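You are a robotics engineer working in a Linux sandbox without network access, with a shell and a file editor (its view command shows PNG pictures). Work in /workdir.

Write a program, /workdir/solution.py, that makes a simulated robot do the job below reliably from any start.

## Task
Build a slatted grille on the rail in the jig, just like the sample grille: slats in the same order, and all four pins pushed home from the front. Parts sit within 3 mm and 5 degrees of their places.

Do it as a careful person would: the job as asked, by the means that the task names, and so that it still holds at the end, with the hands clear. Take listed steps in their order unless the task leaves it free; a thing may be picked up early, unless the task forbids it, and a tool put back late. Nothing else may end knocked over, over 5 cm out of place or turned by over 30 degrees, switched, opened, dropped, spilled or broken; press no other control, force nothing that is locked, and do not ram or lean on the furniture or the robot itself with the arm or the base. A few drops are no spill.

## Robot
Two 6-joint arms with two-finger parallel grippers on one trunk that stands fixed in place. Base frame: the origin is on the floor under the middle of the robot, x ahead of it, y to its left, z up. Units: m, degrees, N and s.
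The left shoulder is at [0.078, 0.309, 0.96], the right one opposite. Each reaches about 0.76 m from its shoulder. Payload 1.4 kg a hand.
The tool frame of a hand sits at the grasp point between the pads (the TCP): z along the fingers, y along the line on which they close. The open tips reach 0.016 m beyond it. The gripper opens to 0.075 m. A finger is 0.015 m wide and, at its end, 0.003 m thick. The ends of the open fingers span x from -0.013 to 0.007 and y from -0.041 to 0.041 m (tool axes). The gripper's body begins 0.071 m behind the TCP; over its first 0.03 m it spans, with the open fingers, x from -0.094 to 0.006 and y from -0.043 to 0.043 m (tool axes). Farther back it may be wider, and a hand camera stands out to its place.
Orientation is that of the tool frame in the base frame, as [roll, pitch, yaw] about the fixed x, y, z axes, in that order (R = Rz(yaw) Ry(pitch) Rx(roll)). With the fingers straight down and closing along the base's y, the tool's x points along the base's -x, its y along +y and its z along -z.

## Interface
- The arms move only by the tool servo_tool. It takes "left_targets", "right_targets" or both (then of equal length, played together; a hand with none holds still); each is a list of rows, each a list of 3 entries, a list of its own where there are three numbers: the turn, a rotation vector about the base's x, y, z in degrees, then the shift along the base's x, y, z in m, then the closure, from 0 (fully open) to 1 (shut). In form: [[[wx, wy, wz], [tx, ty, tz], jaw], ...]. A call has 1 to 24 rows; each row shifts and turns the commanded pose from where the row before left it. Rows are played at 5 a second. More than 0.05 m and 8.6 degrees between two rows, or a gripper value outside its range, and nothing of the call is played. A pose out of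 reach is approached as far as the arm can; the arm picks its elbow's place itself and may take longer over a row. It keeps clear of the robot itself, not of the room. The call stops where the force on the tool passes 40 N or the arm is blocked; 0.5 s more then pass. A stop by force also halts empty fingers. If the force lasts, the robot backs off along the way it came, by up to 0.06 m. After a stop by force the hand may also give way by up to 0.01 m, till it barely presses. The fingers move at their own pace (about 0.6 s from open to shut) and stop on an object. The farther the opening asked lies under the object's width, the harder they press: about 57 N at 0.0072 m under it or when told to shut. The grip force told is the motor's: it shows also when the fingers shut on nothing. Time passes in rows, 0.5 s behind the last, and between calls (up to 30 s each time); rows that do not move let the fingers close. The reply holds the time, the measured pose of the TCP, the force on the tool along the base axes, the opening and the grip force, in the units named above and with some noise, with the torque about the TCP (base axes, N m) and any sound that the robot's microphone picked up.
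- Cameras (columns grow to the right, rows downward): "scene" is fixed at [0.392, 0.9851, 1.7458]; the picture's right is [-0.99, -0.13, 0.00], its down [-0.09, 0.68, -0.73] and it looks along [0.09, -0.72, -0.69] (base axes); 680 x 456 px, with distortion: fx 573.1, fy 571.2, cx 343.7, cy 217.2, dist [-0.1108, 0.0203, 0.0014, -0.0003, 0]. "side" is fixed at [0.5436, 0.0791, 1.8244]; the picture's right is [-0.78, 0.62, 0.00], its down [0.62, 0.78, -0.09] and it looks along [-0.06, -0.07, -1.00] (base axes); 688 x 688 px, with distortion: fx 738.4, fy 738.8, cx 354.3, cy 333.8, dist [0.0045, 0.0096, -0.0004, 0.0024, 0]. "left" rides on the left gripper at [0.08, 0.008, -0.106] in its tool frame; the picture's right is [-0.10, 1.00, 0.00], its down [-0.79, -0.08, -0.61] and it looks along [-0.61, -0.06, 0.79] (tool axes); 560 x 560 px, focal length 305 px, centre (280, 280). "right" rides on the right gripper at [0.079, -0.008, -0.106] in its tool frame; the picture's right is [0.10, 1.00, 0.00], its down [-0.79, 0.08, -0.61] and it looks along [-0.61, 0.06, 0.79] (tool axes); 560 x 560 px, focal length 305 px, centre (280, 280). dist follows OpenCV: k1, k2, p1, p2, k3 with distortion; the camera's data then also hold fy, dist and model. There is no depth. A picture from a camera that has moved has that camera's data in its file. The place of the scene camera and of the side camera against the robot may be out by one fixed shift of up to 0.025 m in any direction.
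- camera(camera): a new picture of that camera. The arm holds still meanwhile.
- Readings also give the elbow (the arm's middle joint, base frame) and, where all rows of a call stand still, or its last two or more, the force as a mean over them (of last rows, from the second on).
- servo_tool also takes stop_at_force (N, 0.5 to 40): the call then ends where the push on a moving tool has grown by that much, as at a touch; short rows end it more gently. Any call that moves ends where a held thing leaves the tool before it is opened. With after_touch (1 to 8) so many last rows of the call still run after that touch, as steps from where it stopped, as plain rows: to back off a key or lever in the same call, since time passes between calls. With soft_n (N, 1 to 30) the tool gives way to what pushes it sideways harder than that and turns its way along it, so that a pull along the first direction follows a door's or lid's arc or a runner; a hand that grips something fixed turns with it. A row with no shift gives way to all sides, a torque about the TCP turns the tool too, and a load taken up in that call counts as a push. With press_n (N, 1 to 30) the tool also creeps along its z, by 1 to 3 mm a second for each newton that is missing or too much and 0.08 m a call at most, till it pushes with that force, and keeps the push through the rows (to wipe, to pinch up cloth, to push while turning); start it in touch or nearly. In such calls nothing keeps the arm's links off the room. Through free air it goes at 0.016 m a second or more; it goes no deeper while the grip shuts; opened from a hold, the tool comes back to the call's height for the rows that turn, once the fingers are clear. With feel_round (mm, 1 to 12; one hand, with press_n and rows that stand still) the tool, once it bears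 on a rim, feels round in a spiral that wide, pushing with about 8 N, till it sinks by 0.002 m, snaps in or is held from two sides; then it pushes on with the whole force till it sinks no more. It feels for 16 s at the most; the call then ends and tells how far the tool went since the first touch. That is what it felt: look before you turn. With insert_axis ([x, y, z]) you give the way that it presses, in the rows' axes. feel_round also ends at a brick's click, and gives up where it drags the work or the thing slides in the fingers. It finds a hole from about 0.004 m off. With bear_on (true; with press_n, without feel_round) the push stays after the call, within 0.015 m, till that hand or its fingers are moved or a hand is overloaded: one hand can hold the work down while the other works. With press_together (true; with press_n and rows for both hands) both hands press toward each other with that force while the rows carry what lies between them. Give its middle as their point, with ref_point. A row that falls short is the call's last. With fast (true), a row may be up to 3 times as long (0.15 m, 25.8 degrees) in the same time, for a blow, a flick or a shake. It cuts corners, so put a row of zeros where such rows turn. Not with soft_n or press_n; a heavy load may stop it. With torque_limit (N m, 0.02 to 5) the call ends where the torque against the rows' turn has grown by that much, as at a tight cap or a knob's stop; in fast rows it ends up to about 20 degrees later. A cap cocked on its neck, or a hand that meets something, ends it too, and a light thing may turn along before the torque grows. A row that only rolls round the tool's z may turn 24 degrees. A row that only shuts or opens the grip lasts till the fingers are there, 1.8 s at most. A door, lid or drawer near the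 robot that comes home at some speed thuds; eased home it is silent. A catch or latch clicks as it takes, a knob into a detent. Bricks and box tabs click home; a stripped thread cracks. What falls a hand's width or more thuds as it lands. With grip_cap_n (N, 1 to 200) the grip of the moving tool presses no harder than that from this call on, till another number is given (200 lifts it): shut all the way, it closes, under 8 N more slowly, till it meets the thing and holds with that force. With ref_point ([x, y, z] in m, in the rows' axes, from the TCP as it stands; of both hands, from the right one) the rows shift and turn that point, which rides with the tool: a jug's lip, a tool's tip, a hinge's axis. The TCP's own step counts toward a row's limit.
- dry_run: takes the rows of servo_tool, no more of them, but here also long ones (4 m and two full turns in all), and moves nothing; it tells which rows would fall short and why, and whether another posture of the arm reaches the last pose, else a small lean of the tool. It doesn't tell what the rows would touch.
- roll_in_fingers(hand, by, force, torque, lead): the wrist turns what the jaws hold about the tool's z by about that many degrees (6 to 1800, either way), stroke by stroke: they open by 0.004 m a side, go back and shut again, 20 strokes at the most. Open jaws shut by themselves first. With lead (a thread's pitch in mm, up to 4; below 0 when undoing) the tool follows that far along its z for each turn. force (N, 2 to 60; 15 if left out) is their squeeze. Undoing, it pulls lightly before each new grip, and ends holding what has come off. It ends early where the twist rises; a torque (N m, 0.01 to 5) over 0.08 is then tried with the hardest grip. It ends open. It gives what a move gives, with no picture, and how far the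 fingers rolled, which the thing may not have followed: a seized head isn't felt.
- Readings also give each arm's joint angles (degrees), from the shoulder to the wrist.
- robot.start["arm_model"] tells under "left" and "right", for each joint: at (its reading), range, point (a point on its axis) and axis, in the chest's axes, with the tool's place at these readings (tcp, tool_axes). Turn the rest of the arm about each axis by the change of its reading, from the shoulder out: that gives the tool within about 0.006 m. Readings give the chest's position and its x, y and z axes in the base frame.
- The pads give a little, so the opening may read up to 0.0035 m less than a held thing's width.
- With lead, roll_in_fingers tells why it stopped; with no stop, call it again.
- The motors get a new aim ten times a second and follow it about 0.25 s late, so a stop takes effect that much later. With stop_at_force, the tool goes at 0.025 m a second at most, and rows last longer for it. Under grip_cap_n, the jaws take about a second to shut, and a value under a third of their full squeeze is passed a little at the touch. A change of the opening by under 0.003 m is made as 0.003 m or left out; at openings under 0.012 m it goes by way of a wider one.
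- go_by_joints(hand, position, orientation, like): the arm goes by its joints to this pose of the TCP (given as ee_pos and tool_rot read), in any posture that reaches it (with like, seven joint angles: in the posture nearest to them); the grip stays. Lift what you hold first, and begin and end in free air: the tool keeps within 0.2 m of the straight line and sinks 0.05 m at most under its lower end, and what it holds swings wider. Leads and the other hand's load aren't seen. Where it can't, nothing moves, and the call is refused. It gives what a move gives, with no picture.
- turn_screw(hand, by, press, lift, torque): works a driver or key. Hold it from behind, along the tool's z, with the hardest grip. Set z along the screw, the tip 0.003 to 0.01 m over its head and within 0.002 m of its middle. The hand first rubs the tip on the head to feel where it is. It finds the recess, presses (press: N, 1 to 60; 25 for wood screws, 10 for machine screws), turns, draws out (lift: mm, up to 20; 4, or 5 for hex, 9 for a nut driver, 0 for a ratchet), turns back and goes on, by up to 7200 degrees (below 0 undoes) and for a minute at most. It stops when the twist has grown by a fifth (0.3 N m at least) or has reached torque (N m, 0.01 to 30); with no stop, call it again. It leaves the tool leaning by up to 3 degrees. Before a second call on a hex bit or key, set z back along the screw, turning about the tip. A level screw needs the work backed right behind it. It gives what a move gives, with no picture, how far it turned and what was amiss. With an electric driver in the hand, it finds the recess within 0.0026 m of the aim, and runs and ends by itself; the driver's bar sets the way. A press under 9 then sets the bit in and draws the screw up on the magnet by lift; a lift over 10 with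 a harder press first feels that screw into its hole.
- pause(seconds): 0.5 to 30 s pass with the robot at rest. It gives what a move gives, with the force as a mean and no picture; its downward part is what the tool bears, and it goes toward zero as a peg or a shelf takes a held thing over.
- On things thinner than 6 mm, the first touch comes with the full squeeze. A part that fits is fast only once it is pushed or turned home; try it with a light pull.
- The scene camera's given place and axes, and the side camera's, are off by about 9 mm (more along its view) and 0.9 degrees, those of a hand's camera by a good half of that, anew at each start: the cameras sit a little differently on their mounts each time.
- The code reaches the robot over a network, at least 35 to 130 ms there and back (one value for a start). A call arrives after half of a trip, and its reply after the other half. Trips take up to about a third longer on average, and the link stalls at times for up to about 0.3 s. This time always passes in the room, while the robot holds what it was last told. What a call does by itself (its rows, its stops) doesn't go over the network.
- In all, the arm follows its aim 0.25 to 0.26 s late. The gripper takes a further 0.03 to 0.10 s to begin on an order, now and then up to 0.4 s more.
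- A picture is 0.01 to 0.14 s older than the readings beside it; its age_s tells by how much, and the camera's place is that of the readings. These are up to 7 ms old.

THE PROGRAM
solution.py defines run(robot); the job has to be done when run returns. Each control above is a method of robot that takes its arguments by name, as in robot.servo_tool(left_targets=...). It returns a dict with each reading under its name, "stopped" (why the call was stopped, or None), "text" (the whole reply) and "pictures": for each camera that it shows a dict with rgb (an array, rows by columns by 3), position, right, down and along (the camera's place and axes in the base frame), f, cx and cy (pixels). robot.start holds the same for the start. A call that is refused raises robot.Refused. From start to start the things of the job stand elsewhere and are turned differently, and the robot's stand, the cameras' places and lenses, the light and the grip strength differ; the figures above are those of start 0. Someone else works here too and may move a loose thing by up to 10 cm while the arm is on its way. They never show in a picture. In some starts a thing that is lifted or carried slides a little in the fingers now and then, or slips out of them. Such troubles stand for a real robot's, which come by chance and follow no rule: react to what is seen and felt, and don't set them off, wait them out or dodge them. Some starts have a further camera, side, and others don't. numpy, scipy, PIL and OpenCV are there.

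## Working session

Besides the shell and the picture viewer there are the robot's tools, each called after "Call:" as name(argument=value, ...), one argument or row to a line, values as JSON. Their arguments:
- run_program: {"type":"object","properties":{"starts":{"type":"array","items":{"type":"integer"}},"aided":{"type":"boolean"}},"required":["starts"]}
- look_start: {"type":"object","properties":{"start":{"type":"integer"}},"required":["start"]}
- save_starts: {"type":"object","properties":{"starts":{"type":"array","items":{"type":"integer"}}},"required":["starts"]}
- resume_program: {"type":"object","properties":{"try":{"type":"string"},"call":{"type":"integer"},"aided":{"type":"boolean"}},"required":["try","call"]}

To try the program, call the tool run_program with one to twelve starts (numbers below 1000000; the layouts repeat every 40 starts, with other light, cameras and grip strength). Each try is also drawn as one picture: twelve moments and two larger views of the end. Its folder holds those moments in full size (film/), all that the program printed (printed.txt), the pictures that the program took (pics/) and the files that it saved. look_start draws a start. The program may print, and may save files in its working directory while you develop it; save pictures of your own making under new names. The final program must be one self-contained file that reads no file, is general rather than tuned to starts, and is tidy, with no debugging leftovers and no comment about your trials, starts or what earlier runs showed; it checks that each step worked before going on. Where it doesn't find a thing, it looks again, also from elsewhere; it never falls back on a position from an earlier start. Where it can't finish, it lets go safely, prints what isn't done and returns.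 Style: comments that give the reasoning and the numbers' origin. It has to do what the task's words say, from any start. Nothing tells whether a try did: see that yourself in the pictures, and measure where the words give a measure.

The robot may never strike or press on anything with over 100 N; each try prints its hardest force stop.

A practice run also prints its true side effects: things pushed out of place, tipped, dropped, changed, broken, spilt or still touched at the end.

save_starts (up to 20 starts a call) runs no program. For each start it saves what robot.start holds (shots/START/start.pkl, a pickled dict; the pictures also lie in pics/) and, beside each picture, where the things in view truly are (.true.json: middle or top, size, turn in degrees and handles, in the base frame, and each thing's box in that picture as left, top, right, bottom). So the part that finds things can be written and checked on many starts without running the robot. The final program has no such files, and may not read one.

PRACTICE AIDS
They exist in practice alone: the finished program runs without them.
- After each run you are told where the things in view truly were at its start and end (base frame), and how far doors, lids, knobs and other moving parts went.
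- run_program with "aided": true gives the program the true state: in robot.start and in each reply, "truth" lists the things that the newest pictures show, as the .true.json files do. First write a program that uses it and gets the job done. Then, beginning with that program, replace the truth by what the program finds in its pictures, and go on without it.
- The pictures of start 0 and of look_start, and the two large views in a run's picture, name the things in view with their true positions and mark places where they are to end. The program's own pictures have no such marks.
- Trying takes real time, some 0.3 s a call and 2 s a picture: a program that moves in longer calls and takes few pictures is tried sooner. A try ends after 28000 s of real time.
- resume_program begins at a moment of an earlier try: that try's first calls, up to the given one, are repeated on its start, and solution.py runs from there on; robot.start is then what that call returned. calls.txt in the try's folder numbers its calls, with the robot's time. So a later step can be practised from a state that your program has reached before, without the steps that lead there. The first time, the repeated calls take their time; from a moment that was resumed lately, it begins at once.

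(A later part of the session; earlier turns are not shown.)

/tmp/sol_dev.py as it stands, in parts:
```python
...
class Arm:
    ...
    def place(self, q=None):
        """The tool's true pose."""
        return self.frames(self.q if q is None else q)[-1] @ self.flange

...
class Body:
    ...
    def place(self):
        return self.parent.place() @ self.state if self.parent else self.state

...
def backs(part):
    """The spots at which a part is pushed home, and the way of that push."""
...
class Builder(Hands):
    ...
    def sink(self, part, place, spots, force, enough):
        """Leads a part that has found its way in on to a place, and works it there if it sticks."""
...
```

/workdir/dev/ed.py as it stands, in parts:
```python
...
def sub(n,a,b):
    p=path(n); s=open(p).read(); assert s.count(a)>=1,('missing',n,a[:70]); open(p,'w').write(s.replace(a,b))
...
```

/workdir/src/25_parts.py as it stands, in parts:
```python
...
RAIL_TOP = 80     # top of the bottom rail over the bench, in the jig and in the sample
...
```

```bash
cd /workdir; ls; wc -l src/*.py
```

```text
build.py
dev
exp
lg
pics
py
rg
runs
shots
sm
solution.py
src
src_028
src_030
src_033
src_034
src_036
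start0
    16 src/00_head.py
   101 src/10_geom.py
    97 src/20_shape.py
   111 src/25_parts.py
   256 src/30_arm.py
   210 src/40_vision.py
   227 src/50_belief.py
   198 src/55_find.py
   108 src/60_space.py
   321 src/70_cell.py
   189 src/75_survey.py
   447 src/80_grasp.py
   486 src/85_build.py
  2767 total
```

```bash
cd /workdir; cat src/85_build.py
```

```text
# ----------------------------------------------------------------------------
# Building the grille. Places are poses on the jig, and spots are points there in mm.
# ----------------------------------------------------------------------------

STILE_TOP = RAIL_TOP + 2 * SHOULDER
GROOVE_Y = 82       # the grooves' bottoms, flush with the tenons' inner faces
LEAN = 0.9 / TENON  # the most that a stile leans by its tenon's play


def moved(T, mm):
    return shifted(T, np.multiply(mm, MM))


def stile_place(side):
    return moved(spin(X, 90 * side), (0, side * STILE_Y, RAIL_TOP + SHOULDER))


def slat_place(kind, side, first, second, beyond=-1):
    """A slat with its ends' lower corners at two heights. The first end is on the given side, and
    that far beyond its groove's bottom."""
    T = moved(spin(X, np.arcsin((first - second) * MM / (2 * kind.half[1])) / DEG), Z * (first + second) / 2)
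    T = T @ pose(Z * kind.half[2])
    return spin(Z, 90 - 90 * side) @ moved(T, Y * (GROOVE_Y + beyond - at(T, kind.shape.corners)[:, 1].max() / MM))


def rail_place(side, first, second):
    """The top rail with the mouths of its mortises at two heights, the first on the given side."""
    T = moved(spin(X, side * np.arcsin((first - second) / (2 * JOINT_Y)) / DEG), Z * (first + second) / 2)
    return T @ pose(Z * RAIL.half[2])


def pin_place(side, height):
    return moved(spin(Y, -90), (-9, side * JOINT_Y, height))


def backs(part):
    """The spots at which a part is pushed home, and the way of that push."""
    middle = part.home[:3, 3] / MM
    if part.kind is PIN:
        return middle - [9 * X], X
    top = at(part.home, part.shape.corners)[:, 2].max() / MM
    sides = {STILE: [np.sign(middle[1]) * JOINT_Y], RAIL: [80, -80]}.get(part.kind, [55, -55])
    return np.array([(0, y, top) for y in sides]), -Z


class Builder(Hands):
    # A peck, row by row: the tip's depth in a hole (mm), and the share of the force behind it.
    PECK = np.array([-2, -5, -7, -7, -7, -6, -4.5, -3, -2, -1, 0, 1, 2, 2, 2, 2, 2, 2])
    PRESS = np.r_[np.zeros(12), 0.25, 0.5, 0.75, 1, 1, 1]

    newest = None  # the part that was built in last

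    def spot(self, mm):
        return at(self.jig.place(), np.multiply(mm, MM))

    def tool_for(self, part, place):
        return self.jig.place() @ np.array(place) @ inv(part.state)

    def miss(self, part, place, spots, host=None):
        """How far (mm) those bits of the part that should be at the spots are from there.
        The spots are on the jig, or else they move with a part that is built in."""
        base = host.place() @ inv(host.home) if host else self.jig.place()
        return at(inv(base) @ part.place() @ inv(place), np.multiply(spots, MM)) / MM - spots

    def sway(self, host, spot):
        return self.miss(host, host.home, spot) if host else np.zeros(3)

    def stand(self, lean=0.0, sway=0.0):
        """What is built stands straight till it is touched. Then it may lean back on its loose
        joints, and sway about that (both in degrees): to and fro, with a twist, and sideways."""
        built, ways = [part for part in self.parts if part.built], []
        for part in built:
            part.put(self.jig.place() @ turned(part.home, Y * lean * DEG, Z * RAIL_TOP * MM), doubt(0.7, 0.3), self.jig)
            side, height = part.home[1, 3] / (JOINT_Y * MM), max(0, part.home[2, 3] - RAIL_TOP * MM)
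            twists = [np.r_[height * X, Y], np.r_[side * height * X, side * Y - height / (JOINT_Y * MM) * Z],
                      np.r_[height * Y, -abs(side) * X] / 2]
            ways.append(adjoint(level(part.home)) @ np.transpose(twists) * sway * DEG)
        if built:
            self.belief.loosen(np.ravel([part.index for part in built]), np.vstack(ways) @ np.vstack(ways).T)

    def undisturbed(self):
        """Tells whether the pictures still show the stiles and the newest part in their places.
        One that they don't gets a closer look, and may turn out to be lost."""
        doubtful = [part for part in self.parts
                    if part.built and (part.kind is STILE or part is self.newest) and part.agreement < 0.55]
        for part in doubtful:
            log("DOUBT", part.kind.name, round(part.agreement, 2))  #DBG
            part.known = False
            self.proud(part)
        return not doubtful

    def bring(self, part, courses, watched):
        """Fetches the part and carries it to the first station of a course, whose side it gives. The other
        hand's camera goes to watch some spots from its side, and both cameras measure where the part is."""
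        for _ in range(4):
            side = self.fetch(part, courses)
            arm, other, hold = part.parent, self.other(part.parent), part.state
            postures = arm.solve(self.tool_for(part, courses[side]))
            self.make_way(arm, postures)
            self.travel(arm, postures[0])
            ahead, leeway = (-0.7, 28) if part.kind is PIN else (-0.3, 20)
            self.view(self.spot(watched), 0.16, (ahead, other.side, 0.8), leeway, [other], [part], postures)
            self.check_hold(arm, self.shoot(other))
            if self.undisturbed() and apart(hold, part.state) < (25 if part.kind is PIN else 8) * MM:
                return side
        raise Trouble(f"the {part.kind.name} keeps sliding in the fingers")

    def lead(self, part, place, step=4, shake=0.3):
        self.glide(part.parent, self.tool_for(part, place), step * MM, shake)

    def bear(self, part, places, spot, force, shares, shake=0.35):
        """Leads the part through places, or holds it at one, while it pushes at the spot with
        shares of the force."""
        arm = part.parent
        tools = np.broadcast_to(self.tool_for(part, places), (len(shares), 4, 4))
        self.slide(arm, tools, shake, np.outer(shares, arm.leaning(self.spot(spot), force)))

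    def check_touch(self, part, leans=(0,)):
        """Measures a held part and the frame that it touches, which may have any of the leans."""
        def agreement(lean):
            self.stand(lean, 0.5)
            fit = Fit(self.belief, [shot], self.bodies())
            fit.undo()
            log("   lean", lean, round(fit.overall(self.bodies()), 2))  #DBG
            return fit.overall(self.bodies())

        shot = self.shoot(self.other(part.parent))
        shot.frozen, shot.scenery = None, shot.robot
        self.stand(max(leans, key=agreement) if len(leans) > 1 else leans[0], 0.6)
        self.check_hold(part.parent, shot)

    def host(self, part, spot):
        """The built part that carries a part's hole at the spot, or None where that is the jig's rail."""
        kind = RAIL if part.kind is PIN else STILE
        return next((body for body in self.parts if body.built and body.kind is kind and body is not part
                     and spot[2] > RAIL_TOP and body.home[1, 3] * np.sign(spot[1]) > -MM), None)

    def seek(self, part, touch, spot, force, way=-Z, pivot=None):
        """Works a tip of the part down into its hole. At the place touch, the tip is in the hole's mouth,
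        at the spot. The arm is good to 2 mm or so and a hole takes the tip from 1 mm off. So the tip pecks
        along the way till it sinks, aimed by where it was seen to land. A pivot is an end that is in already."""
        host, free, offset, rise = self.host(part, spot), np.equal(way, 0), np.zeros(3), np.zeros(3)

        def displaced(mm):
            mm = mm + offset + self.sway(host, spot) * (1, 1, 0)
            if pivot is None:
                return moved(touch, mm)
            turn = np.cross(spot - pivot, mm - rise) / norm(spot - pivot) ** 2
            return moved(turned(touch, turn, pivot * MM), Y * mm + rise)

        if pivot is None:
            self.settle(part.parent, self.tool_for(part, displaced(self.PECK.min() * way)))
            self.check_touch(part)
            log("  AIM", self.miss(part, touch, spot).round(1), self.miss(part, touch, spot, host).round(1))  #DBG
        for peck in range(10):
            # The pictures have their errors too: a sunflower's pattern covers 1.5 mm round the aim.
            aim = 0.75 * np.sqrt(peck // 2) * np.array([np.cos(2.4 * peck), np.sin(2.4 * peck), 0]) * free
            first = 0 if peck else 2
            self.bear(part, [displaced(aim + way * mm) for mm in self.PECK[first:]], spot, -force * Z, self.PRESS[first:])
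            log("  PECK", peck, aim.round(1), offset.round(1), self.miss(part, touch, spot, host).round(1))  #DBG
            height = max(self.miss(part, touch, spot)[2] + 1, -7)
            self.bear(part, displaced(aim + height * Z), spot, -Z, [0.6, 0.3, 0.3], 0)
            self.check_touch(part)
            miss = self.miss(part, touch, spot, host)
            log("  SEEN", self.miss(part, touch, spot).round(1), miss.round(1))  #DBG
            if pivot is not None:
                astray = self.miss(part, touch, pivot, self.host(part, pivot))
                log("   pivot", astray.round(1))  #DBG
                if abs(astray[0]) > 5:
                    break
                rise = np.clip(rise - 0.5 * astray * Z, -4, 4)
            if miss[2] < -2.5 and abs(miss[0]) < 4 and abs(miss[1]) < 6:
                return
            offset = np.clip(offset + 0.5 * (aim - miss) * free, -4, 4)
        raise Trouble(f"the {part.kind.name} didn't go in")

    def thread(self, pin, touch, mouth):
        """Works a pin in, from the place where it touches its hole's mouth. It rubs about on the rim,
        and since a miss turns it in the fingers, it is measured before and after each time.
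        On the rigid bottom rail it bears with a set force. At the top, the loose frame leans back at a
        fifth of a newton, and falls forward onto the pin when that meets the hole."""
        arm, rail = pin.parent, self.host(pin, mouth)
        rows, depth, hold, offset = np.arange(46), 0, pin.state, np.zeros(3)
        for attempt in range(12):
            if depth < 2.5:
                self.settle(arm, self.tool_for(pin, moved(touch, -6 * X)))
                self.check_touch(pin)
                log("  AIM", self.miss(pin, touch, mouth).round(1), self.miss(pin, touch, mouth, rail).round(1))  #DBG
                if apart(hold, pin.state) > 0.045 or norm((hold - pin.state)[:3, 3]) > 6 * MM:
                    break
                aim, depth = moved(touch, self.sway(rail, mouth) + offset), -4
                self.settle(arm, self.tool_for(pin, moved(aim, depth * X)))
            pushes, widest, force = ((-4, 5, 9, 13), 2.5, 0) if rail or depth > 0 else ((-4, 0, 1.5, 2), 2, 1.5)
            radius, angle = np.interp(rows, (8, 28, 36, 45), (0, widest, widest, 0)), 0.6 * rows + 2.4 * attempt
            path = np.c_[np.interp(rows, (0, 8, 30, 40), np.maximum(depth, pushes)),
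                         radius * np.cos(angle), radius * np.sin(angle)]
            self.bear(pin, [moved(aim, mm) for mm in path], mouth, force * X, ramp(rows, 7, 32), 0.55)
            self.check_touch(pin, np.arange(0, 4.1, 0.8) if rail else [0])
            tip, head = self.miss(pin, touch, [mouth, mouth - 17 * X], rail)
            log("  RUB", attempt, self.miss(pin, touch, mouth).round(1), tip.round(1), head.round(1))  #DBG
            before, depth = depth, tip[0] if max(norm(tip[1:]), norm(tip - head)) < 5 else 0
            stalled = before > 0 and depth < before + 1.5
            # At the bottom a finger may meet the jig's post first; past the rail's front wall, a pin stays.
            if depth > (5.5 if stalled and not rail else 8):
                return self.lead(pin, moved(aim, depth * X), 2, 0)
            if stalled or depth < 2.5:
                depth, offset = 0, np.clip(offset - 0.5 * tip * (0, 1, 1), -3, 3)
        raise Trouble("the pin didn't go in")

    def sink(self, part, place, spots, force, enough):
        """Leads a part that has found its way in on to a place, and works it there if it sticks."""
        way = unit(force)
        for effort in (1, 2, 4):
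            self.lead(part, place, 7)
            self.bear(part, place, np.mean(spots, 0), effort * force, [0.4, 0.8, 1, 1, 1, 1, 0.5, 0, 0], 0.2 + 0.15 * effort)
            log("  SINK", effort, self.miss(part, place, spots).round(1).tolist())  #DBG
            if np.min(self.miss(part, place, spots) @ way) > -enough:
                return
            self.check_touch(part)
        raise Trouble(f"the {part.kind.name} sticks")

    def leave(self, part, spare):
        """Lets go of a part, draws the hand out to the front, and sees the part home. The loose frame
        leans after a finger that rubs on it, so the hand first stops bearing down, and goes well clear."""
        arm = part.parent
        arm.held, part.built = None, True
        self.grip(arm, arm.width + spare * MM)
        self.glide(arm, shifted(arm.aim(), Z * max(0, (arm.place() - arm.aim())[2, 3] + MM)), MM, 0.3)
        self.glide(arm, shifted(arm.aim(), -X * (self.HOVER + 0.05 * part.home[2, 3])), 5 * MM, 0.3)
        self.grip(arm, 0)
        if arm.width > self.EMPTY:
            arm.held, part.built = part, False
            raise Trouble(f"the {part.kind.name} came out with the hand")
        self.see_home(part, always=part.kind is PIN)

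    def proud(self, part):
        """Measures how far (mm) the backs of a part in the grille still have to go."""
        spots, way = backs(part)
        rail = self.host(part, spots[0]) if part.kind is PIN else None
        leeway = 4 + (part.kind is not PIN) * LEAN * (spots[0, 2] - RAIL_TOP)
        slack = doubt(0.7 + 1.8 * np.abs(way), 3 if part.kind is PIN else 1, level(part.home))
        for toward in (None, (-1, 0.8, 0.5), (-1, -0.8, 0.5))[not part.known:]:
            eyes = [self.view(self.spot(spots), 0.16, toward, 25, of=[part])] if toward else self.arms
            self.stand(sway=0.4)
            part.state = moved(part.home, -way)
            part.loosen(slack)
            agreement = self.confirm([self.look(eye) for eye in eyes], part, 6 * slack)
            miss = self.miss(part, part.home, spots, rail)
            log("  PROUD", part.kind.name, round(agreement, 2), miss.round(1).tolist())  #DBG
            # An empty hole has half of what a pin's head would show.
            if agreement > (0.68 if part.kind is PIN else 0.5) and np.abs(np.cross(miss, way)).max() < leeway:
                part.agreement = 1
                return -miss @ way
        self.lose(part)

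    def see_home(self, part, always=False):
        """Pushes a part until it is seen to be home: lightly for the last millimetres, since the
        joints are loose, and harder only while it is beyond the 3 mm that the task allows."""
        spots, way = backs(part)
        part.built, self.newest = True, part
        for force, enough in ((3, -np.inf if always else 1.8), (5, 2), (10, 2.8), (20, 3), (None, 3)):
            proud = self.proud(part)
            if proud.max() < enough:
                log("SET", part.kind.name)  #DBG
                return
            if force:
                self.push(part, spots[proud.argmax()], force * way, max(0, proud.max()))
        raise Stuck(f"the {part.kind.name} won't go home")

    def push(self, part, spot, force, proud):
        """Pushes with shut fingertips on a part in the grille, which stands proud (mm) of the spot."""
        way = unit(force)
        tools, slant = self.fingertips(self.spot(spot - way * (proud + 6)), way, 20000)
        options = []
        for arm in self.arms:
            space = self.space(arm, alone=True)
            postures = arm.solve(np.stack([tools, shifted(tools, -way * self.HOVER / 2)], 1))
            costs = (slant / (20 * DEG)) ** 2 + self.strain(arm, postures).max(1) + 4 * stride(postures[:, 1], arm.q)
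            options += itertools.islice(
                ((costs[i], arm, tools[i]) for i in cheapest(costs)
                 if arm.clearance(space, postures[i, 0], 2 * MM, 0) >= 2 * MM
                 and all(space.clearance(arm.shapes(q, 0)[2:-1], 0.015) >= 0.015 for q in postures[i])), 1)
        if not options:
            raise Trouble(f"no way to push the {part.kind.name}")
        cost, arm, tool = min(options, key=lambda option: option[0])
        log("PUSH", arm.name, round(cost, 1), tool[:3, 2].round(2), (arm.solve(tool) / DEG).round())  #DBG
        give = max(0, spot[2] - RAIL_TOP) * LEAN * way[0]
        before, home = shifted(tool, -way * self.HOVER / 2), moved(tool, way * (proud + 7 + give))
        arm.opening = 0
        self.make_way(arm, [arm.solve(tool)])
        self.travel(arm, arm.solve(before))
        self.look(arm)
        self.settle(arm, tool)
        self.glide(arm, home, 2 * MM, 0.3)
        self.slide(arm, [home] * 9, 0, np.outer([0.3, 0.6, 1, 1, 1, 1, 0.5, 0, 0], arm.leaning(self.spot(spot), force)))
        log("  PUSHED", ((arm.place() - home)[:3, 3] / MM).round(1))  #DBG
        self.glide(arm, tool, 2 * MM)  # slowly, so that the frame doesn't fall forward
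        self.glide(arm, before)

    # --- the parts

    def unstack(self, side):
        """A stile that has come out again can't go back past the slats. So those are drawn out of
        the other groove, toward the open side, and laid on the bench."""
        slats = [part for part in self.parts if part.kind in SLATS.values() and part.home is not None]
        for slat in sorted(slats, key=lambda slat: -slat.home[2, 3]):
            slat.built = False
            if not slat.known:
                self.find_again(slat)
            if slat.known and slat.place()[2, 3] > self.spot(RAIL_TOP * Z)[2] and slat.parent not in self.arms:
                for _, arm, _, tools, opening in self.passing_picks(slat)[:1]:
                    log("UNSTACK", slat.kind.name, arm.name)  #DBG
                    self.pick(slat, arm, tools, opening)
                    self.glide(arm, moved(arm.aim(), side * 14 * Y), 4 * MM)
                    self.put_down(slat)
                    self.find_again(slat)

    def set_stile(self, part):
        side = np.sign(part.home[1, 3])
        touch, mouth = moved(part.home, Z * TENON), np.array([0, side * JOINT_Y, RAIL_TOP])
        self.unstack(side)
        self.bring(part, {0: [moved(touch, (0, -side * 18, 14)), touch, part.home]},
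                   mouth + np.outer((0, 60, 120, 180), Z))
        self.seek(part, touch, mouth, 2.5)
        self.sink(part, part.home, [mouth], -4 * Z, 4)
        self.leave(part, 16)

    def set_slat(self, part):
        """A slat is only 2 mm shorter than the gap between the tenons, so it goes in aslant: first
        one end, along that tenon's face, and then the other."""
        stack = (part.home[2, 3] - part.kind.half[2]) / MM
        top, low = STILE_TOP, max(STILE_TOP - 35, stack + 4)
        heights = (top + 32, top + 70, -4), (low, top + 25), (stack + 10, stack + 10)
        side = self.bring(part, {side: [slat_place(part.kind, side, *ends) for ends in heights] for side in (1, -1)},
                          [(0, y, top + z) for y in (-78, 78) for z in (0, 25)])
        place, first, second = functools.partial(slat_place, part.kind, side), side * 78 * Y, -side * 79 * Y
        self.lead(part, place(top + 12, top + 43, -4), 6)
        # Between pecks the end also comes off the tenon, which it would drag about.
        self.seek(part, place(top, top + 31, 0.5), first + top * Z, 2, 0.7 * side * Y - Z)
        self.lead(part, place(low, top + 25, 2))
        self.lead(part, place(low, top + 9, 2))
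        self.seek(part, place(low, top, 0), second + top * Z, 2, pivot=first + low * Z)
        self.lead(part, place(low, low))
        # The lower finger is 3 to 7 mm thick there; the slat drops by that when it is let go.
        self.sink(part, place(stack + 3, stack + 3), backs(part)[0], -Z, 8)
        self.leave(part, 5)

    def set_rail(self, part):
        """Like a slat, the rail goes on one end after the other. The first stays only 5 mm on meanwhile,
        since a mortise with 0.2 mm of play binds if it is deeper and more aslant."""
        tips = STILE_TOP + TENON
        heights = (tips + 20, tips + 30), (tips, tips + 5), (STILE_TOP + 8, STILE_TOP + 8)
        side = self.bring(part, {side: [rail_place(side, *ends) for ends in heights] for side in (1, -1)},
                          [(0, y, tips + z) for y in (-JOINT_Y, JOINT_Y) for z in (-15, 35)])
        first, second = (np.array([0, end * JOINT_Y, tips]) for end in (side, -side))
        self.seek(part, rail_place(side, tips, tips + 10), first, 2)
        self.seek(part, rail_place(side, tips - 5, tips), second, 2.5, -0.8 * Z, first - 5 * Z)
        self.sink(part, moved(part.home, 3 * Z), backs(part)[0], -2 * Z, 8)
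        self.leave(part, 5)

    def set_pin(self, part):
        """The fingers that hold a pin's head meet the rail before that does, so it is let go short
        of home and pushed the rest of the way."""
        mouth = part.home[:3, 3] / MM
        outside, touch, inside = (moved(part.home, -mm * X) for mm in (40, 17, 6))
        self.bring(part, {0: [outside, inside]}, mouth - np.outer((0, 4, 8, 25, 35), X))
        self.thread(part, touch, mouth)
        self.leave(part, 8)


# ----------------------------------------------------------------------------
# The job
# ----------------------------------------------------------------------------

class Job(Builder):
    TRIES = 8

    def persist(self, step, *details):
        """Does a step, and after a trouble does it again."""
        for attempt in range(self.TRIES):
            try:
                if attempt:
                    self.back_out(attempt % 2 == 0)
                return step(*details)
            except (Trouble, self.robot.Refused) as trouble:
                log("TROUBLE", trouble, ">".join(f.name for f in traceback.extract_tb(trouble.__traceback__)[-4:]))  #DBG
                checkpoint(self, "trouble")  #DBG
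                if isinstance(trouble, Stuck) or attempt == self.TRIES - 1:
                    raise Trouble(trouble) from None

    def back_out(self, afresh):
        """Draws the hands straight away from the grille. Afresh, they put down what they hold."""
        grille = Space([(body.shape, body.place()) for body in self.bodies() if body.built or body is self.jig]
                       + self.ghosts())
        self.pace = self.WARY
        for arm in self.arms:
            part = arm.held
            shapes = [(part.shape, part.place())] if part else arm.shapes(arm.q, arm.width)[:2]
            way = Z if part and part.kind is not PIN else -X
            far = next((far for far in np.arange(0, 0.25, 0.01) if grille.clearance(
                [(shape, shifted(T, way * far)) for shape, T in shapes], 0.012, bench=0) >= 0.012), 0)
            if far:
                with contextlib.suppress(Trouble):  # then the next route has to find the way out
                    self.glide(arm, shifted(arm.aim(), way * far), 5 * MM, 0.3)
        for arm in self.arms:
            if arm.held:
                with contextlib.suppress(Trouble):  # it has to be put down all the same
                    self.check_hold(arm)
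            if arm.held and afresh:
                self.put_down(arm.held)

    def add(self, kind, home, step):
        """Builds in a part of a kind. One that is lost and isn't on the bench may have fallen into place."""
        if self.missing(kind):
            self.find_again(self.missing(kind)[0])
        stock = [part for part in self.parts if part.kind is kind and (part.home is home or not part.built)]
        # Of the others, what is held or lies about comes first, and then what is nearest the robot.
        # One that can't be got at waits till its like are out of the way.
        part = min(stock, key=lambda part: (not part.built, part.hemmed, part.known, part.parent in self.fixtures,
                                            part.home is not home, part.place()[0, 3]))
        for arm in self.arms:
            if arm.held and arm.held is not part:
                self.put_down(arm.held)
        part.home = home
        (step if part.known and not part.built else self.see_home)(part)
        checkpoint(self, "part")  #DBG

    def advance(self, steps):
        """Does the last of the steps, and first any earlier one whose part has come out again."""
        self.undisturbed()
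        for kind, home, step in steps:
            if home is steps[-1][1] or not any(part.built and part.home is home for part in self.parts):
                self.stand()
                self.add(kind, home, step)

    def check_pin(self, pin):
        """Pushing one pin may have worked another one out."""
        self.view(self.spot(backs(pin)[0]), 0.14, (-0.5, -np.sign(pin.home[1, 3]), 0.5), 30, of=[pin])
        self.see_home(pin)

    def build(self):
        self.persist(self.find_fixtures)
        order = self.persist(self.read_sample)
        self.order = order  #DBG
        self.persist(self.find_parts)
        checkpoint(self, "survey")  #DBG
        self.assemble(order)

    def assemble(self, order):
        stacks = RAIL_TOP + np.cumsum([0] + [SLAT_WIDTH[material] for material in order])
        steps = [(STILE, stile_place(side), self.set_stile) for side in (1, -1)]
        steps += [(SLATS[material], slat_place(SLATS[material], 1, stack, stack), self.set_slat)
                  for material, stack in zip(order, stacks)]
        steps += [(RAIL, rail_place(1, STILE_TOP, STILE_TOP), self.set_rail)]
        # The upper pins go first, since they rock the frame.
        steps += [(PIN, pin_place(side, height), self.set_pin)
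                  for height in (STILE_TOP + HOLE_DEPTH, RAIL_TOP - HOLE_DEPTH) for side in (1, -1)]
        for p, s in itertools.product(self.parts, steps): p.home = s[1] if p.home is not None and np.allclose(p.home, s[1]) else p.home  #DBG
        skip = sum(part.built for part in self.parts)  #DBG
        for done in range(len(steps)):
            if done < skip: continue  #DBG
            self.persist(self.advance, steps[:done + 1])
        for part in sorted(self.parts, key=lambda part: -part.home[2, 3]):
            if part.kind is PIN:
                self.persist(self.check_pin, part)

    def clear_away(self):
        self.back_out(afresh=True)
        for arm in self.arms:
            self.travel(arm, arm.parked)


def run(robot):
    job = Job(robot)
    try:
        job.build()
        print("The grille is built.")
    except Trouble as trouble:
        undone = [part.kind.name for part in job.parts if not part.built]
        print(f"Not finished: {trouble}. Not built in: {', '.join(undone) or 'nothing else'}.")
    try:
        job.persist(job.clear_away)
    except Trouble as trouble:
        print(f"The hands are not clear: {trouble}.")
```

```bash
cd /workdir; cat > /tmp/e.py <<'EOF'
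from ed import *
sub('85', '''        # The lower finger is 3 to 7 mm thick there; the slat drops by that when it is let go.
        self.sink(part, place(stack + 3, stack + 3), backs(part)[0], -Z, 8)
''', '''        # The lower finger is 3 to 7 mm thick there; the slat drops by that when it is let go. The lowest
        # is let go higher up: worked about at the stiles' feet, it could lever one out of its mortise.
        above, force = (13, 0.25) if stack < RAIL_TOP + 1 else (3, 1)
        self.sink(part, place(stack + above, stack + above), backs(part)[0], -force * Z, 8)
''')
EOF
PYTHONPATH=dev:/tmp:. python3 /tmp/e.py; ./build.py; cat build.py; cat src/00_head.py src/10_geom.py src/20_shape.py src/25_parts.py
```

```text
#!/usr/bin/env python3
# build.py            -> development build (logs, overlays)
# build.py final      -> tidy build
# build.py exp/x.py   -> development build with an experiment's run()
import glob,sys
src=''.join(open(f).read() for f in sorted(glob.glob('/workdir/src/*.py')))
arg=sys.argv[1] if len(sys.argv)>1 else None
if arg=='final': src=''.join(l for l in src.splitlines(True) if '#DBG' not in l)
else: src+=open('/workdir/dev/dbg.py').read()+(open(arg).read() if arg else '')+'\nrun = dev(run)\n'
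open('/workdir/solution.py','w').write(src); compile(src,'solution.py','exec')
"""Builds the slatted grille on the rail in the jig."""
import contextlib
import copy
import functools
import itertools
import math

import cv2
import numpy as np
from scipy.spatial import ConvexHull
from scipy.spatial.transform import Rotation

MM = 0.001
DEG = np.pi / 180
X, Y, Z = np.eye(3)
BENCH = 0.74  # height of the bench top; the arms' calibration takes up a centimetre or two


# ----------------------------------------------------------------------------
# Poses: 4 x 4 matrices. A twist is (shift, rotation vector) in the pose's own axes.
# ----------------------------------------------------------------------------

def norm(v):
    return float(np.sqrt(np.dot(v, v)))


def unit(v):
    v = np.asarray(v, float)
    return v / np.maximum(np.linalg.norm(v, axis=-1, keepdims=True), 1e-12)


def skew(v):
    return np.array([[0, -v[2], v[1]], [v[2], 0, -v[0]], [-v[1], v[0], 0]])


def rot(vector):
    return cv2.Rodrigues(np.array(vector, float))[0]


def rotvec(matrix):
    sine = np.array([matrix[2, 1] - matrix[1, 2], matrix[0, 2] - matrix[2, 0],
                     matrix[1, 0] - matrix[0, 1]]) / 2
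    if np.trace(matrix) > 2.999:  # OpenCV rounds very small turns to zero
        return sine
    return cv2.Rodrigues(np.ascontiguousarray(matrix))[0].ravel()


def pose(position=(0, 0, 0), rotation=None):
    T = np.eye(4)
    T[:3, 3] = position
    if rotation is not None:
        T[:3, :3] = rotation
    return T


def poses(positions, vectors):
    """Many poses at once, from positions and rotation vectors."""
    positions, vectors = np.broadcast_arrays(positions, vectors)
    T = np.tile(np.eye(4), (len(positions), 1, 1))
    T[:, :3, 3], T[:, :3, :3] = positions, Rotation.from_rotvec(np.array(vectors)).as_matrix()
    return T


def spin(axis, degrees):
    return pose(rotation=rot(axis * degrees * DEG))


def from_axes(position, axes):
    """A pose from three axes that were rounded for printing."""
    return pose(position, Rotation.from_matrix(np.transpose(axes)).as_matrix())


def inv(T):
    return pose(-T[:3, 3] @ T[:3, :3], T[:3, :3].T)


def at(T, points):
    """Points given in the frame T, in the frame that T is given in."""
    return np.asarray(points, float) @ T[:3, :3].T + T[:3, 3]


def nudged(T, twist):
    return T @ pose(twist[:3], rot(twist[3:]))


def twist_between(A, B):
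    D = inv(A) @ B
    return np.r_[D[:3, 3], rotvec(D[:3, :3])]


def apart(A, B):
    """The distance between two poses; a turn counts by how far it moves a point 0.1 m away."""
    return norm(twist_between(A, B) * (1, 1, 1, 0.1, 0.1, 0.1))


def between(A, B, shares):
    """Poses on the straight way from A to B."""
    steps = np.outer(shares, twist_between(A, B))
    return A @ poses(steps[:, :3], steps[:, 3:])


def adjoint(T):
    """Takes a twist in the axes of T to the frame that T is given in."""
    A = np.zeros((6, 6))
    A[:3, :3] = A[3:, 3:] = T[:3, :3]
    A[:3, 3:] = skew(T[:3, 3]) @ T[:3, :3]
    return A


def shifted(T, shift):
    return pose(shift) @ T


def turned(T, vector, about=None):
    """T turned by a rotation vector (outer axes) about a point, by default its own origin."""
    about = T[:3, 3] if about is None else np.asarray(about, float)
    return pose(about, rot(vector)) @ pose(-about) @ T


# ----------------------------------------------------------------------------
# Shapes: convex solids, which hide and collide, and the edges that a camera sees
# ----------------------------------------------------------------------------

ANY, BEECH, PINE, WHITE, WALNUT, BLUE, HOLE, ROBOT = range(8)


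class Solid:
    """A convex solid: its corners, its face planes, and probes along its edges."""

    SPACING = 4 * MM  # less than the thinnest part, so that nothing slips between two probes

    def __init__(self, corners, material):
        self.corners, self.material = corners, material
        self.planes = np.unique(ConvexHull(corners).equations.round(7), axis=0)
        on = np.abs(corners @ self.planes[:, :3].T + self.planes[:, 3]) < 1e-6
        self.probes = np.vstack([
            np.linspace(corners[i], corners[j], int(norm(corners[i] - corners[j]) / self.SPACING) + 2)
            for i, j in itertools.combinations(range(len(corners)), 2) if (on[i] & on[j]).sum() > 1])

    def distance(self, points, T):
        """The least distance (erring low, negative inside) of points in the frame T."""
        planes = self.planes @ T
        return (planes[:, :3] @ points.T + planes[:, 3:]).max(0).min()


class Shape:
    """Built in millimetres, kept in metres."""

    STEP = 1.5 * MM  # edge samples: about 3 px apart at a hand camera's working distance

    def __init__(self):
        self.solids, self.screws = [], []
        self.lines = []  # (start, end, two face normals, rounding, material, inner material)

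    def hull(self, corners, material):
        self.solids.append(Solid(np.array(list(corners), float) * MM, material))
        return self

    def line(self, a, b, n1, n2, material, rounding=0.0, inner=-1):
        self.lines.append(np.r_[np.multiply(a, MM), np.multiply(b, MM), n1, n2, rounding * MM,
                                material, inner])

    def prism(self, outline, z, material, rounding=0.0, scales=(1, 1)):
        """An anticlockwise outline in x and y, drawn out along z."""
        low, high = (np.c_[np.multiply(outline, scale), np.full(len(outline), h)] for h, scale in zip(z, scales))
        side = unit(np.cross(np.roll(low, -1, 0) - low, Z))
        for i in range(len(low)):
            j = (i + 1) % len(low)
            self.line(low[i], low[j], side[i], -Z, material, rounding)
            self.line(high[i], high[j], side[i], Z, material, rounding)
            self.line(low[i], high[i], side[i], side[i - 1], material, rounding * (len(low) == 4))
        return self.hull(np.r_[low, high], material)

    def box(self, x, y, z, material, rounding=0.0):
        (x0, x1), (y0, y1), z = (sorted(v) if np.ndim(v) else (-v, v) for v in (x, y, z))
        return self.prism([(x0, y0), (x1, y0), (x1, y1), (x0, y1)], z, material, rounding)

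    def bulk(self, x, y, z, material):
        """A box whose edges are not looked for."""
        return self.hull(itertools.product(*(v if np.ndim(v) else (-v, v) for v in (x, y, z))), material)

    def rod(self, radii, z, material):
        return self.prism(ring(1, 16), z, material, scales=radii)

    def patch(self, centre, u, v, outline, material, inner):
        """A hole or screw head in the face whose normal is u x v."""
        points = np.asarray(centre, float) + np.asarray(outline) @ np.array([u, v])
        face = np.cross(u, v)
        for a, b in zip(points, np.roll(points, -1, 0)):
            self.line(a, b, face, unit(np.cross(face, b - a)), material, 0, inner)
        return self

    def done(self):
        self.lines = np.array(self.lines).reshape(-1, 15)
        length = np.linalg.norm(self.lines[:, 3:6] - self.lines[:, :3], axis=1)
        count = np.maximum(1, (length / self.STEP).astype(int))
        self.line_of = np.repeat(np.arange(len(count)), count)
        self.rank = np.arange(count.sum()) - np.repeat(np.cumsum(count) - count, count)
        self.part = (self.rank + 0.5) / count[self.line_of]
        self.rank -= count[self.line_of] // 2
        ends = self.lines[self.line_of]
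        self.points = ends[:, :3] + self.part[:, None] * (ends[:, 3:6] - ends[:, :3])
        self.corners = np.vstack([solid.corners for solid in self.solids])
        return self


def ring(radius, sides):
    """A polygon whose sides' middles lie on the circle."""
    angle = np.arange(sides) * 2 * np.pi / sides
    return radius / np.cos(np.pi / sides) * np.c_[np.cos(angle), np.sin(angle)]


def oblong(u, v):
    return np.array([(-u, -v), (u, -v), (u, v), (-u, v)])


# ----------------------------------------------------------------------------
# The things of the job. Sizes (mm) were measured by fitting these shapes to pictures.
# Fixtures have their origin on the bench, x away from the robot. Slats, stiles and
# the rail have theirs in the middle: x through the grille, y along them.
# ----------------------------------------------------------------------------

RAIL_TOP = 80     # top of the bottom rail over the bench, in the jig and in the sample
SHOULDER = 89.5   # half a stile's length without its tenons
TENON = 22        # a tenon's length
JOINT_Y = 89      # mortises and pin holes, from a rail's middle
HOLE_DEPTH = 11   # pin holes, from a rail's mortised face
STILE_Y = 87      # a stile's middle, from the grille's
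SLAT_WIDTH = {BEECH: 20, WHITE: 13, WALNUT: 13}
SLAT_COUNT = {BEECH: 5, WHITE: 4, WALNUT: 2}
SLOTS = range(-95, 96, 38)            # a rack's slots along its x, their floor 8 mm up
SOCKETS = (-67.5, -22.5, 22.5, 67.5)  # the pin block's holes along its y


def add_rail(shape, back, face):
    """A rail between the heights of its plain back and its mortised face."""
    out = np.sign(face - back)
    shape.box(9, 100, (back, face), BEECH, 0.1)
    for end in (JOINT_Y, -JOINT_Y):
        shape.patch((0, end, face), X, out * Y, oblong(4.15, 7.1), BEECH, HOLE)
        for side in (1, -1):
            shape.patch((9 * side, end, face - out * HOLE_DEPTH), side * Y, Z, ring(2.9, 10), BEECH, HOLE)
    return shape


def add_screws(shape, places):
    for place in places:
        shape.patch(place, X, Y, ring(3.5, 8), PINE, BLUE).screws.append(np.multiply(place, MM))
    return shape


def jig_shape():
    shape = add_rail(Shape(), 40, RAIL_TOP).box(40, 125, (0, 40), PINE, 0.8)
    for side in (1, -1):
        shape.box(14, (side * 100.5, side * 122), (40, 140), PINE, 0.8)
        shape.box((side * 9.5, side * 30), 70, (40, 68), PINE, 0.8)
    return add_screws(shape, itertools.product((28, -28), (112, -112), [40])).done()


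def rack_shape(veiled):
    """Until the parts are surveyed, a veil over each seat hides what a part there would hide."""
    shape = Shape().box(112, 60, (0, 8), PINE, 0.8)
    walls = [-112] + [slot + half for slot in SLOTS for half in (-3.5, 3.5)] + [112]
    for ridge in zip(walls[::2], walls[1::2]):
        shape.box(ridge, 60, (8, 12), PINE, 0.8)
    for slot in SLOTS if veiled else ():
        shape.bulk((slot - 2, slot + 2), 81, (12, 26), ROBOT)
    return add_screws(shape, [(-106, 54, 12), (106, -54, 12)]).done()


def block_shape():
    return add_screws(Shape().box(18, 90, (0, 16), PINE, 0.8), [(-12, 84, 16), (12, -84, 16)]).done()


def sample_shape():
    low, high = RAIL_TOP, RAIL_TOP + 2 * SHOULDER
    shape = Shape().box(39.5, 110, (0, 39.5), PINE, 0.8).bulk(3, 80, (low, high), ANY)
    shape.box(9, 100, (40, low), BEECH).box(9, 100, (high, high + 32), BEECH)
    return shape.box(9, (74, 100), (low, high), BEECH).box(9, (-74, -100), (low, high), BEECH).done()


def stile_shape():
    """The groove is on the side of +z."""
    shape = Shape().box(9, SHOULDER, (-13, 5), BEECH, 0.1)
    for end in (1, -1):
        shape.box((end * 3.9, end * 9), SHOULDER, (5, 13), BEECH, 0.1)
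        shape.box(3.85, (end * SHOULDER, end * (SHOULDER + TENON)), (-9, 5), PINE, 0.8)
        for side in (1, -1):
            shape.patch((3.85 * side, end * (SHOULDER + HOLE_DEPTH), STILE_Y - JOINT_Y), side * Y, Z,
                        ring(3.3, 10), PINE, HOLE)
    return shape.done()


def pin_shape():
    """The origin is under the head, and the shaft points along -z."""
    return Shape().rod((6.2, 5.2), (0, 9), WALNUT).rod((2.8, 2.8), (-17, 0), WALNUT).done()


class Kind:
    """A sort of thing: its shape, the turns that leave it the same, the ways it can lie, and
    a rough shape by which to spot it."""

    def __init__(self, name, shape, same, rests, rough=None):
        self.name, self.shape, self.same = name, shape, np.array(same)
        self.rests = [shifted(T, -Z * at(T, shape.corners)[:, 2].min()) for T in rests]
        self.rough = rough.done() if rough else shape
        self.half = self.rough.corners.max(0)


UPRIGHT, FLAT, UPSIDE_DOWN = spin(Y, 0), spin(Y, 90), spin(Y, 180)
END_FOR_END = [UPRIGHT, spin(Z, 180)]
JIG = Kind("jig", jig_shape(), END_FOR_END, [UPRIGHT],
           Shape().box(9, 100, (64, RAIL_TOP), BEECH).box(40, 125, (0, 40), PINE))
RACK = Kind("rack", rack_shape(veiled=True), END_FOR_END, [UPRIGHT], Shape().box(112, 60, (0, 12), PINE))
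BARE_RACK = rack_shape(veiled=False)
BLOCK = Kind("pin block", block_shape(), END_FOR_END, [UPRIGHT])
SAMPLE = Kind("sample grille", sample_shape(), END_FOR_END, [UPRIGHT],
              Shape().box(39.5, 110, (0, 40), PINE).box(9, 100, (40, 291), BEECH))
STILE = Kind("stile", stile_shape(), END_FOR_END, [FLAT, UPRIGHT], Shape().box(9, SHOULDER, 13, BEECH))
RAIL = Kind("top rail", add_rail(Shape(), 16, -16).done(), END_FOR_END, [UPRIGHT, FLAT])
# A fallen pin leans on its head's rim and its tip: 3.5 mm down over 17 mm is 11 degrees.
PIN = Kind("pin", pin_shape(), [spin(Z, a) for a in range(0, 360, 15)], [spin(Y, 79), UPRIGHT, UPSIDE_DOWN])
SLATS = {material: Kind(name + " slat", Shape().box(3, 81, SLAT_WIDTH[material] / 2, material, 0.85).done(),
                        END_FOR_END + [spin(X, 180), UPSIDE_DOWN], [FLAT, UPRIGHT])
         for material, name in ((BEECH, "beech"), (WHITE, "white"), (WALNUT, "walnut"))}
```

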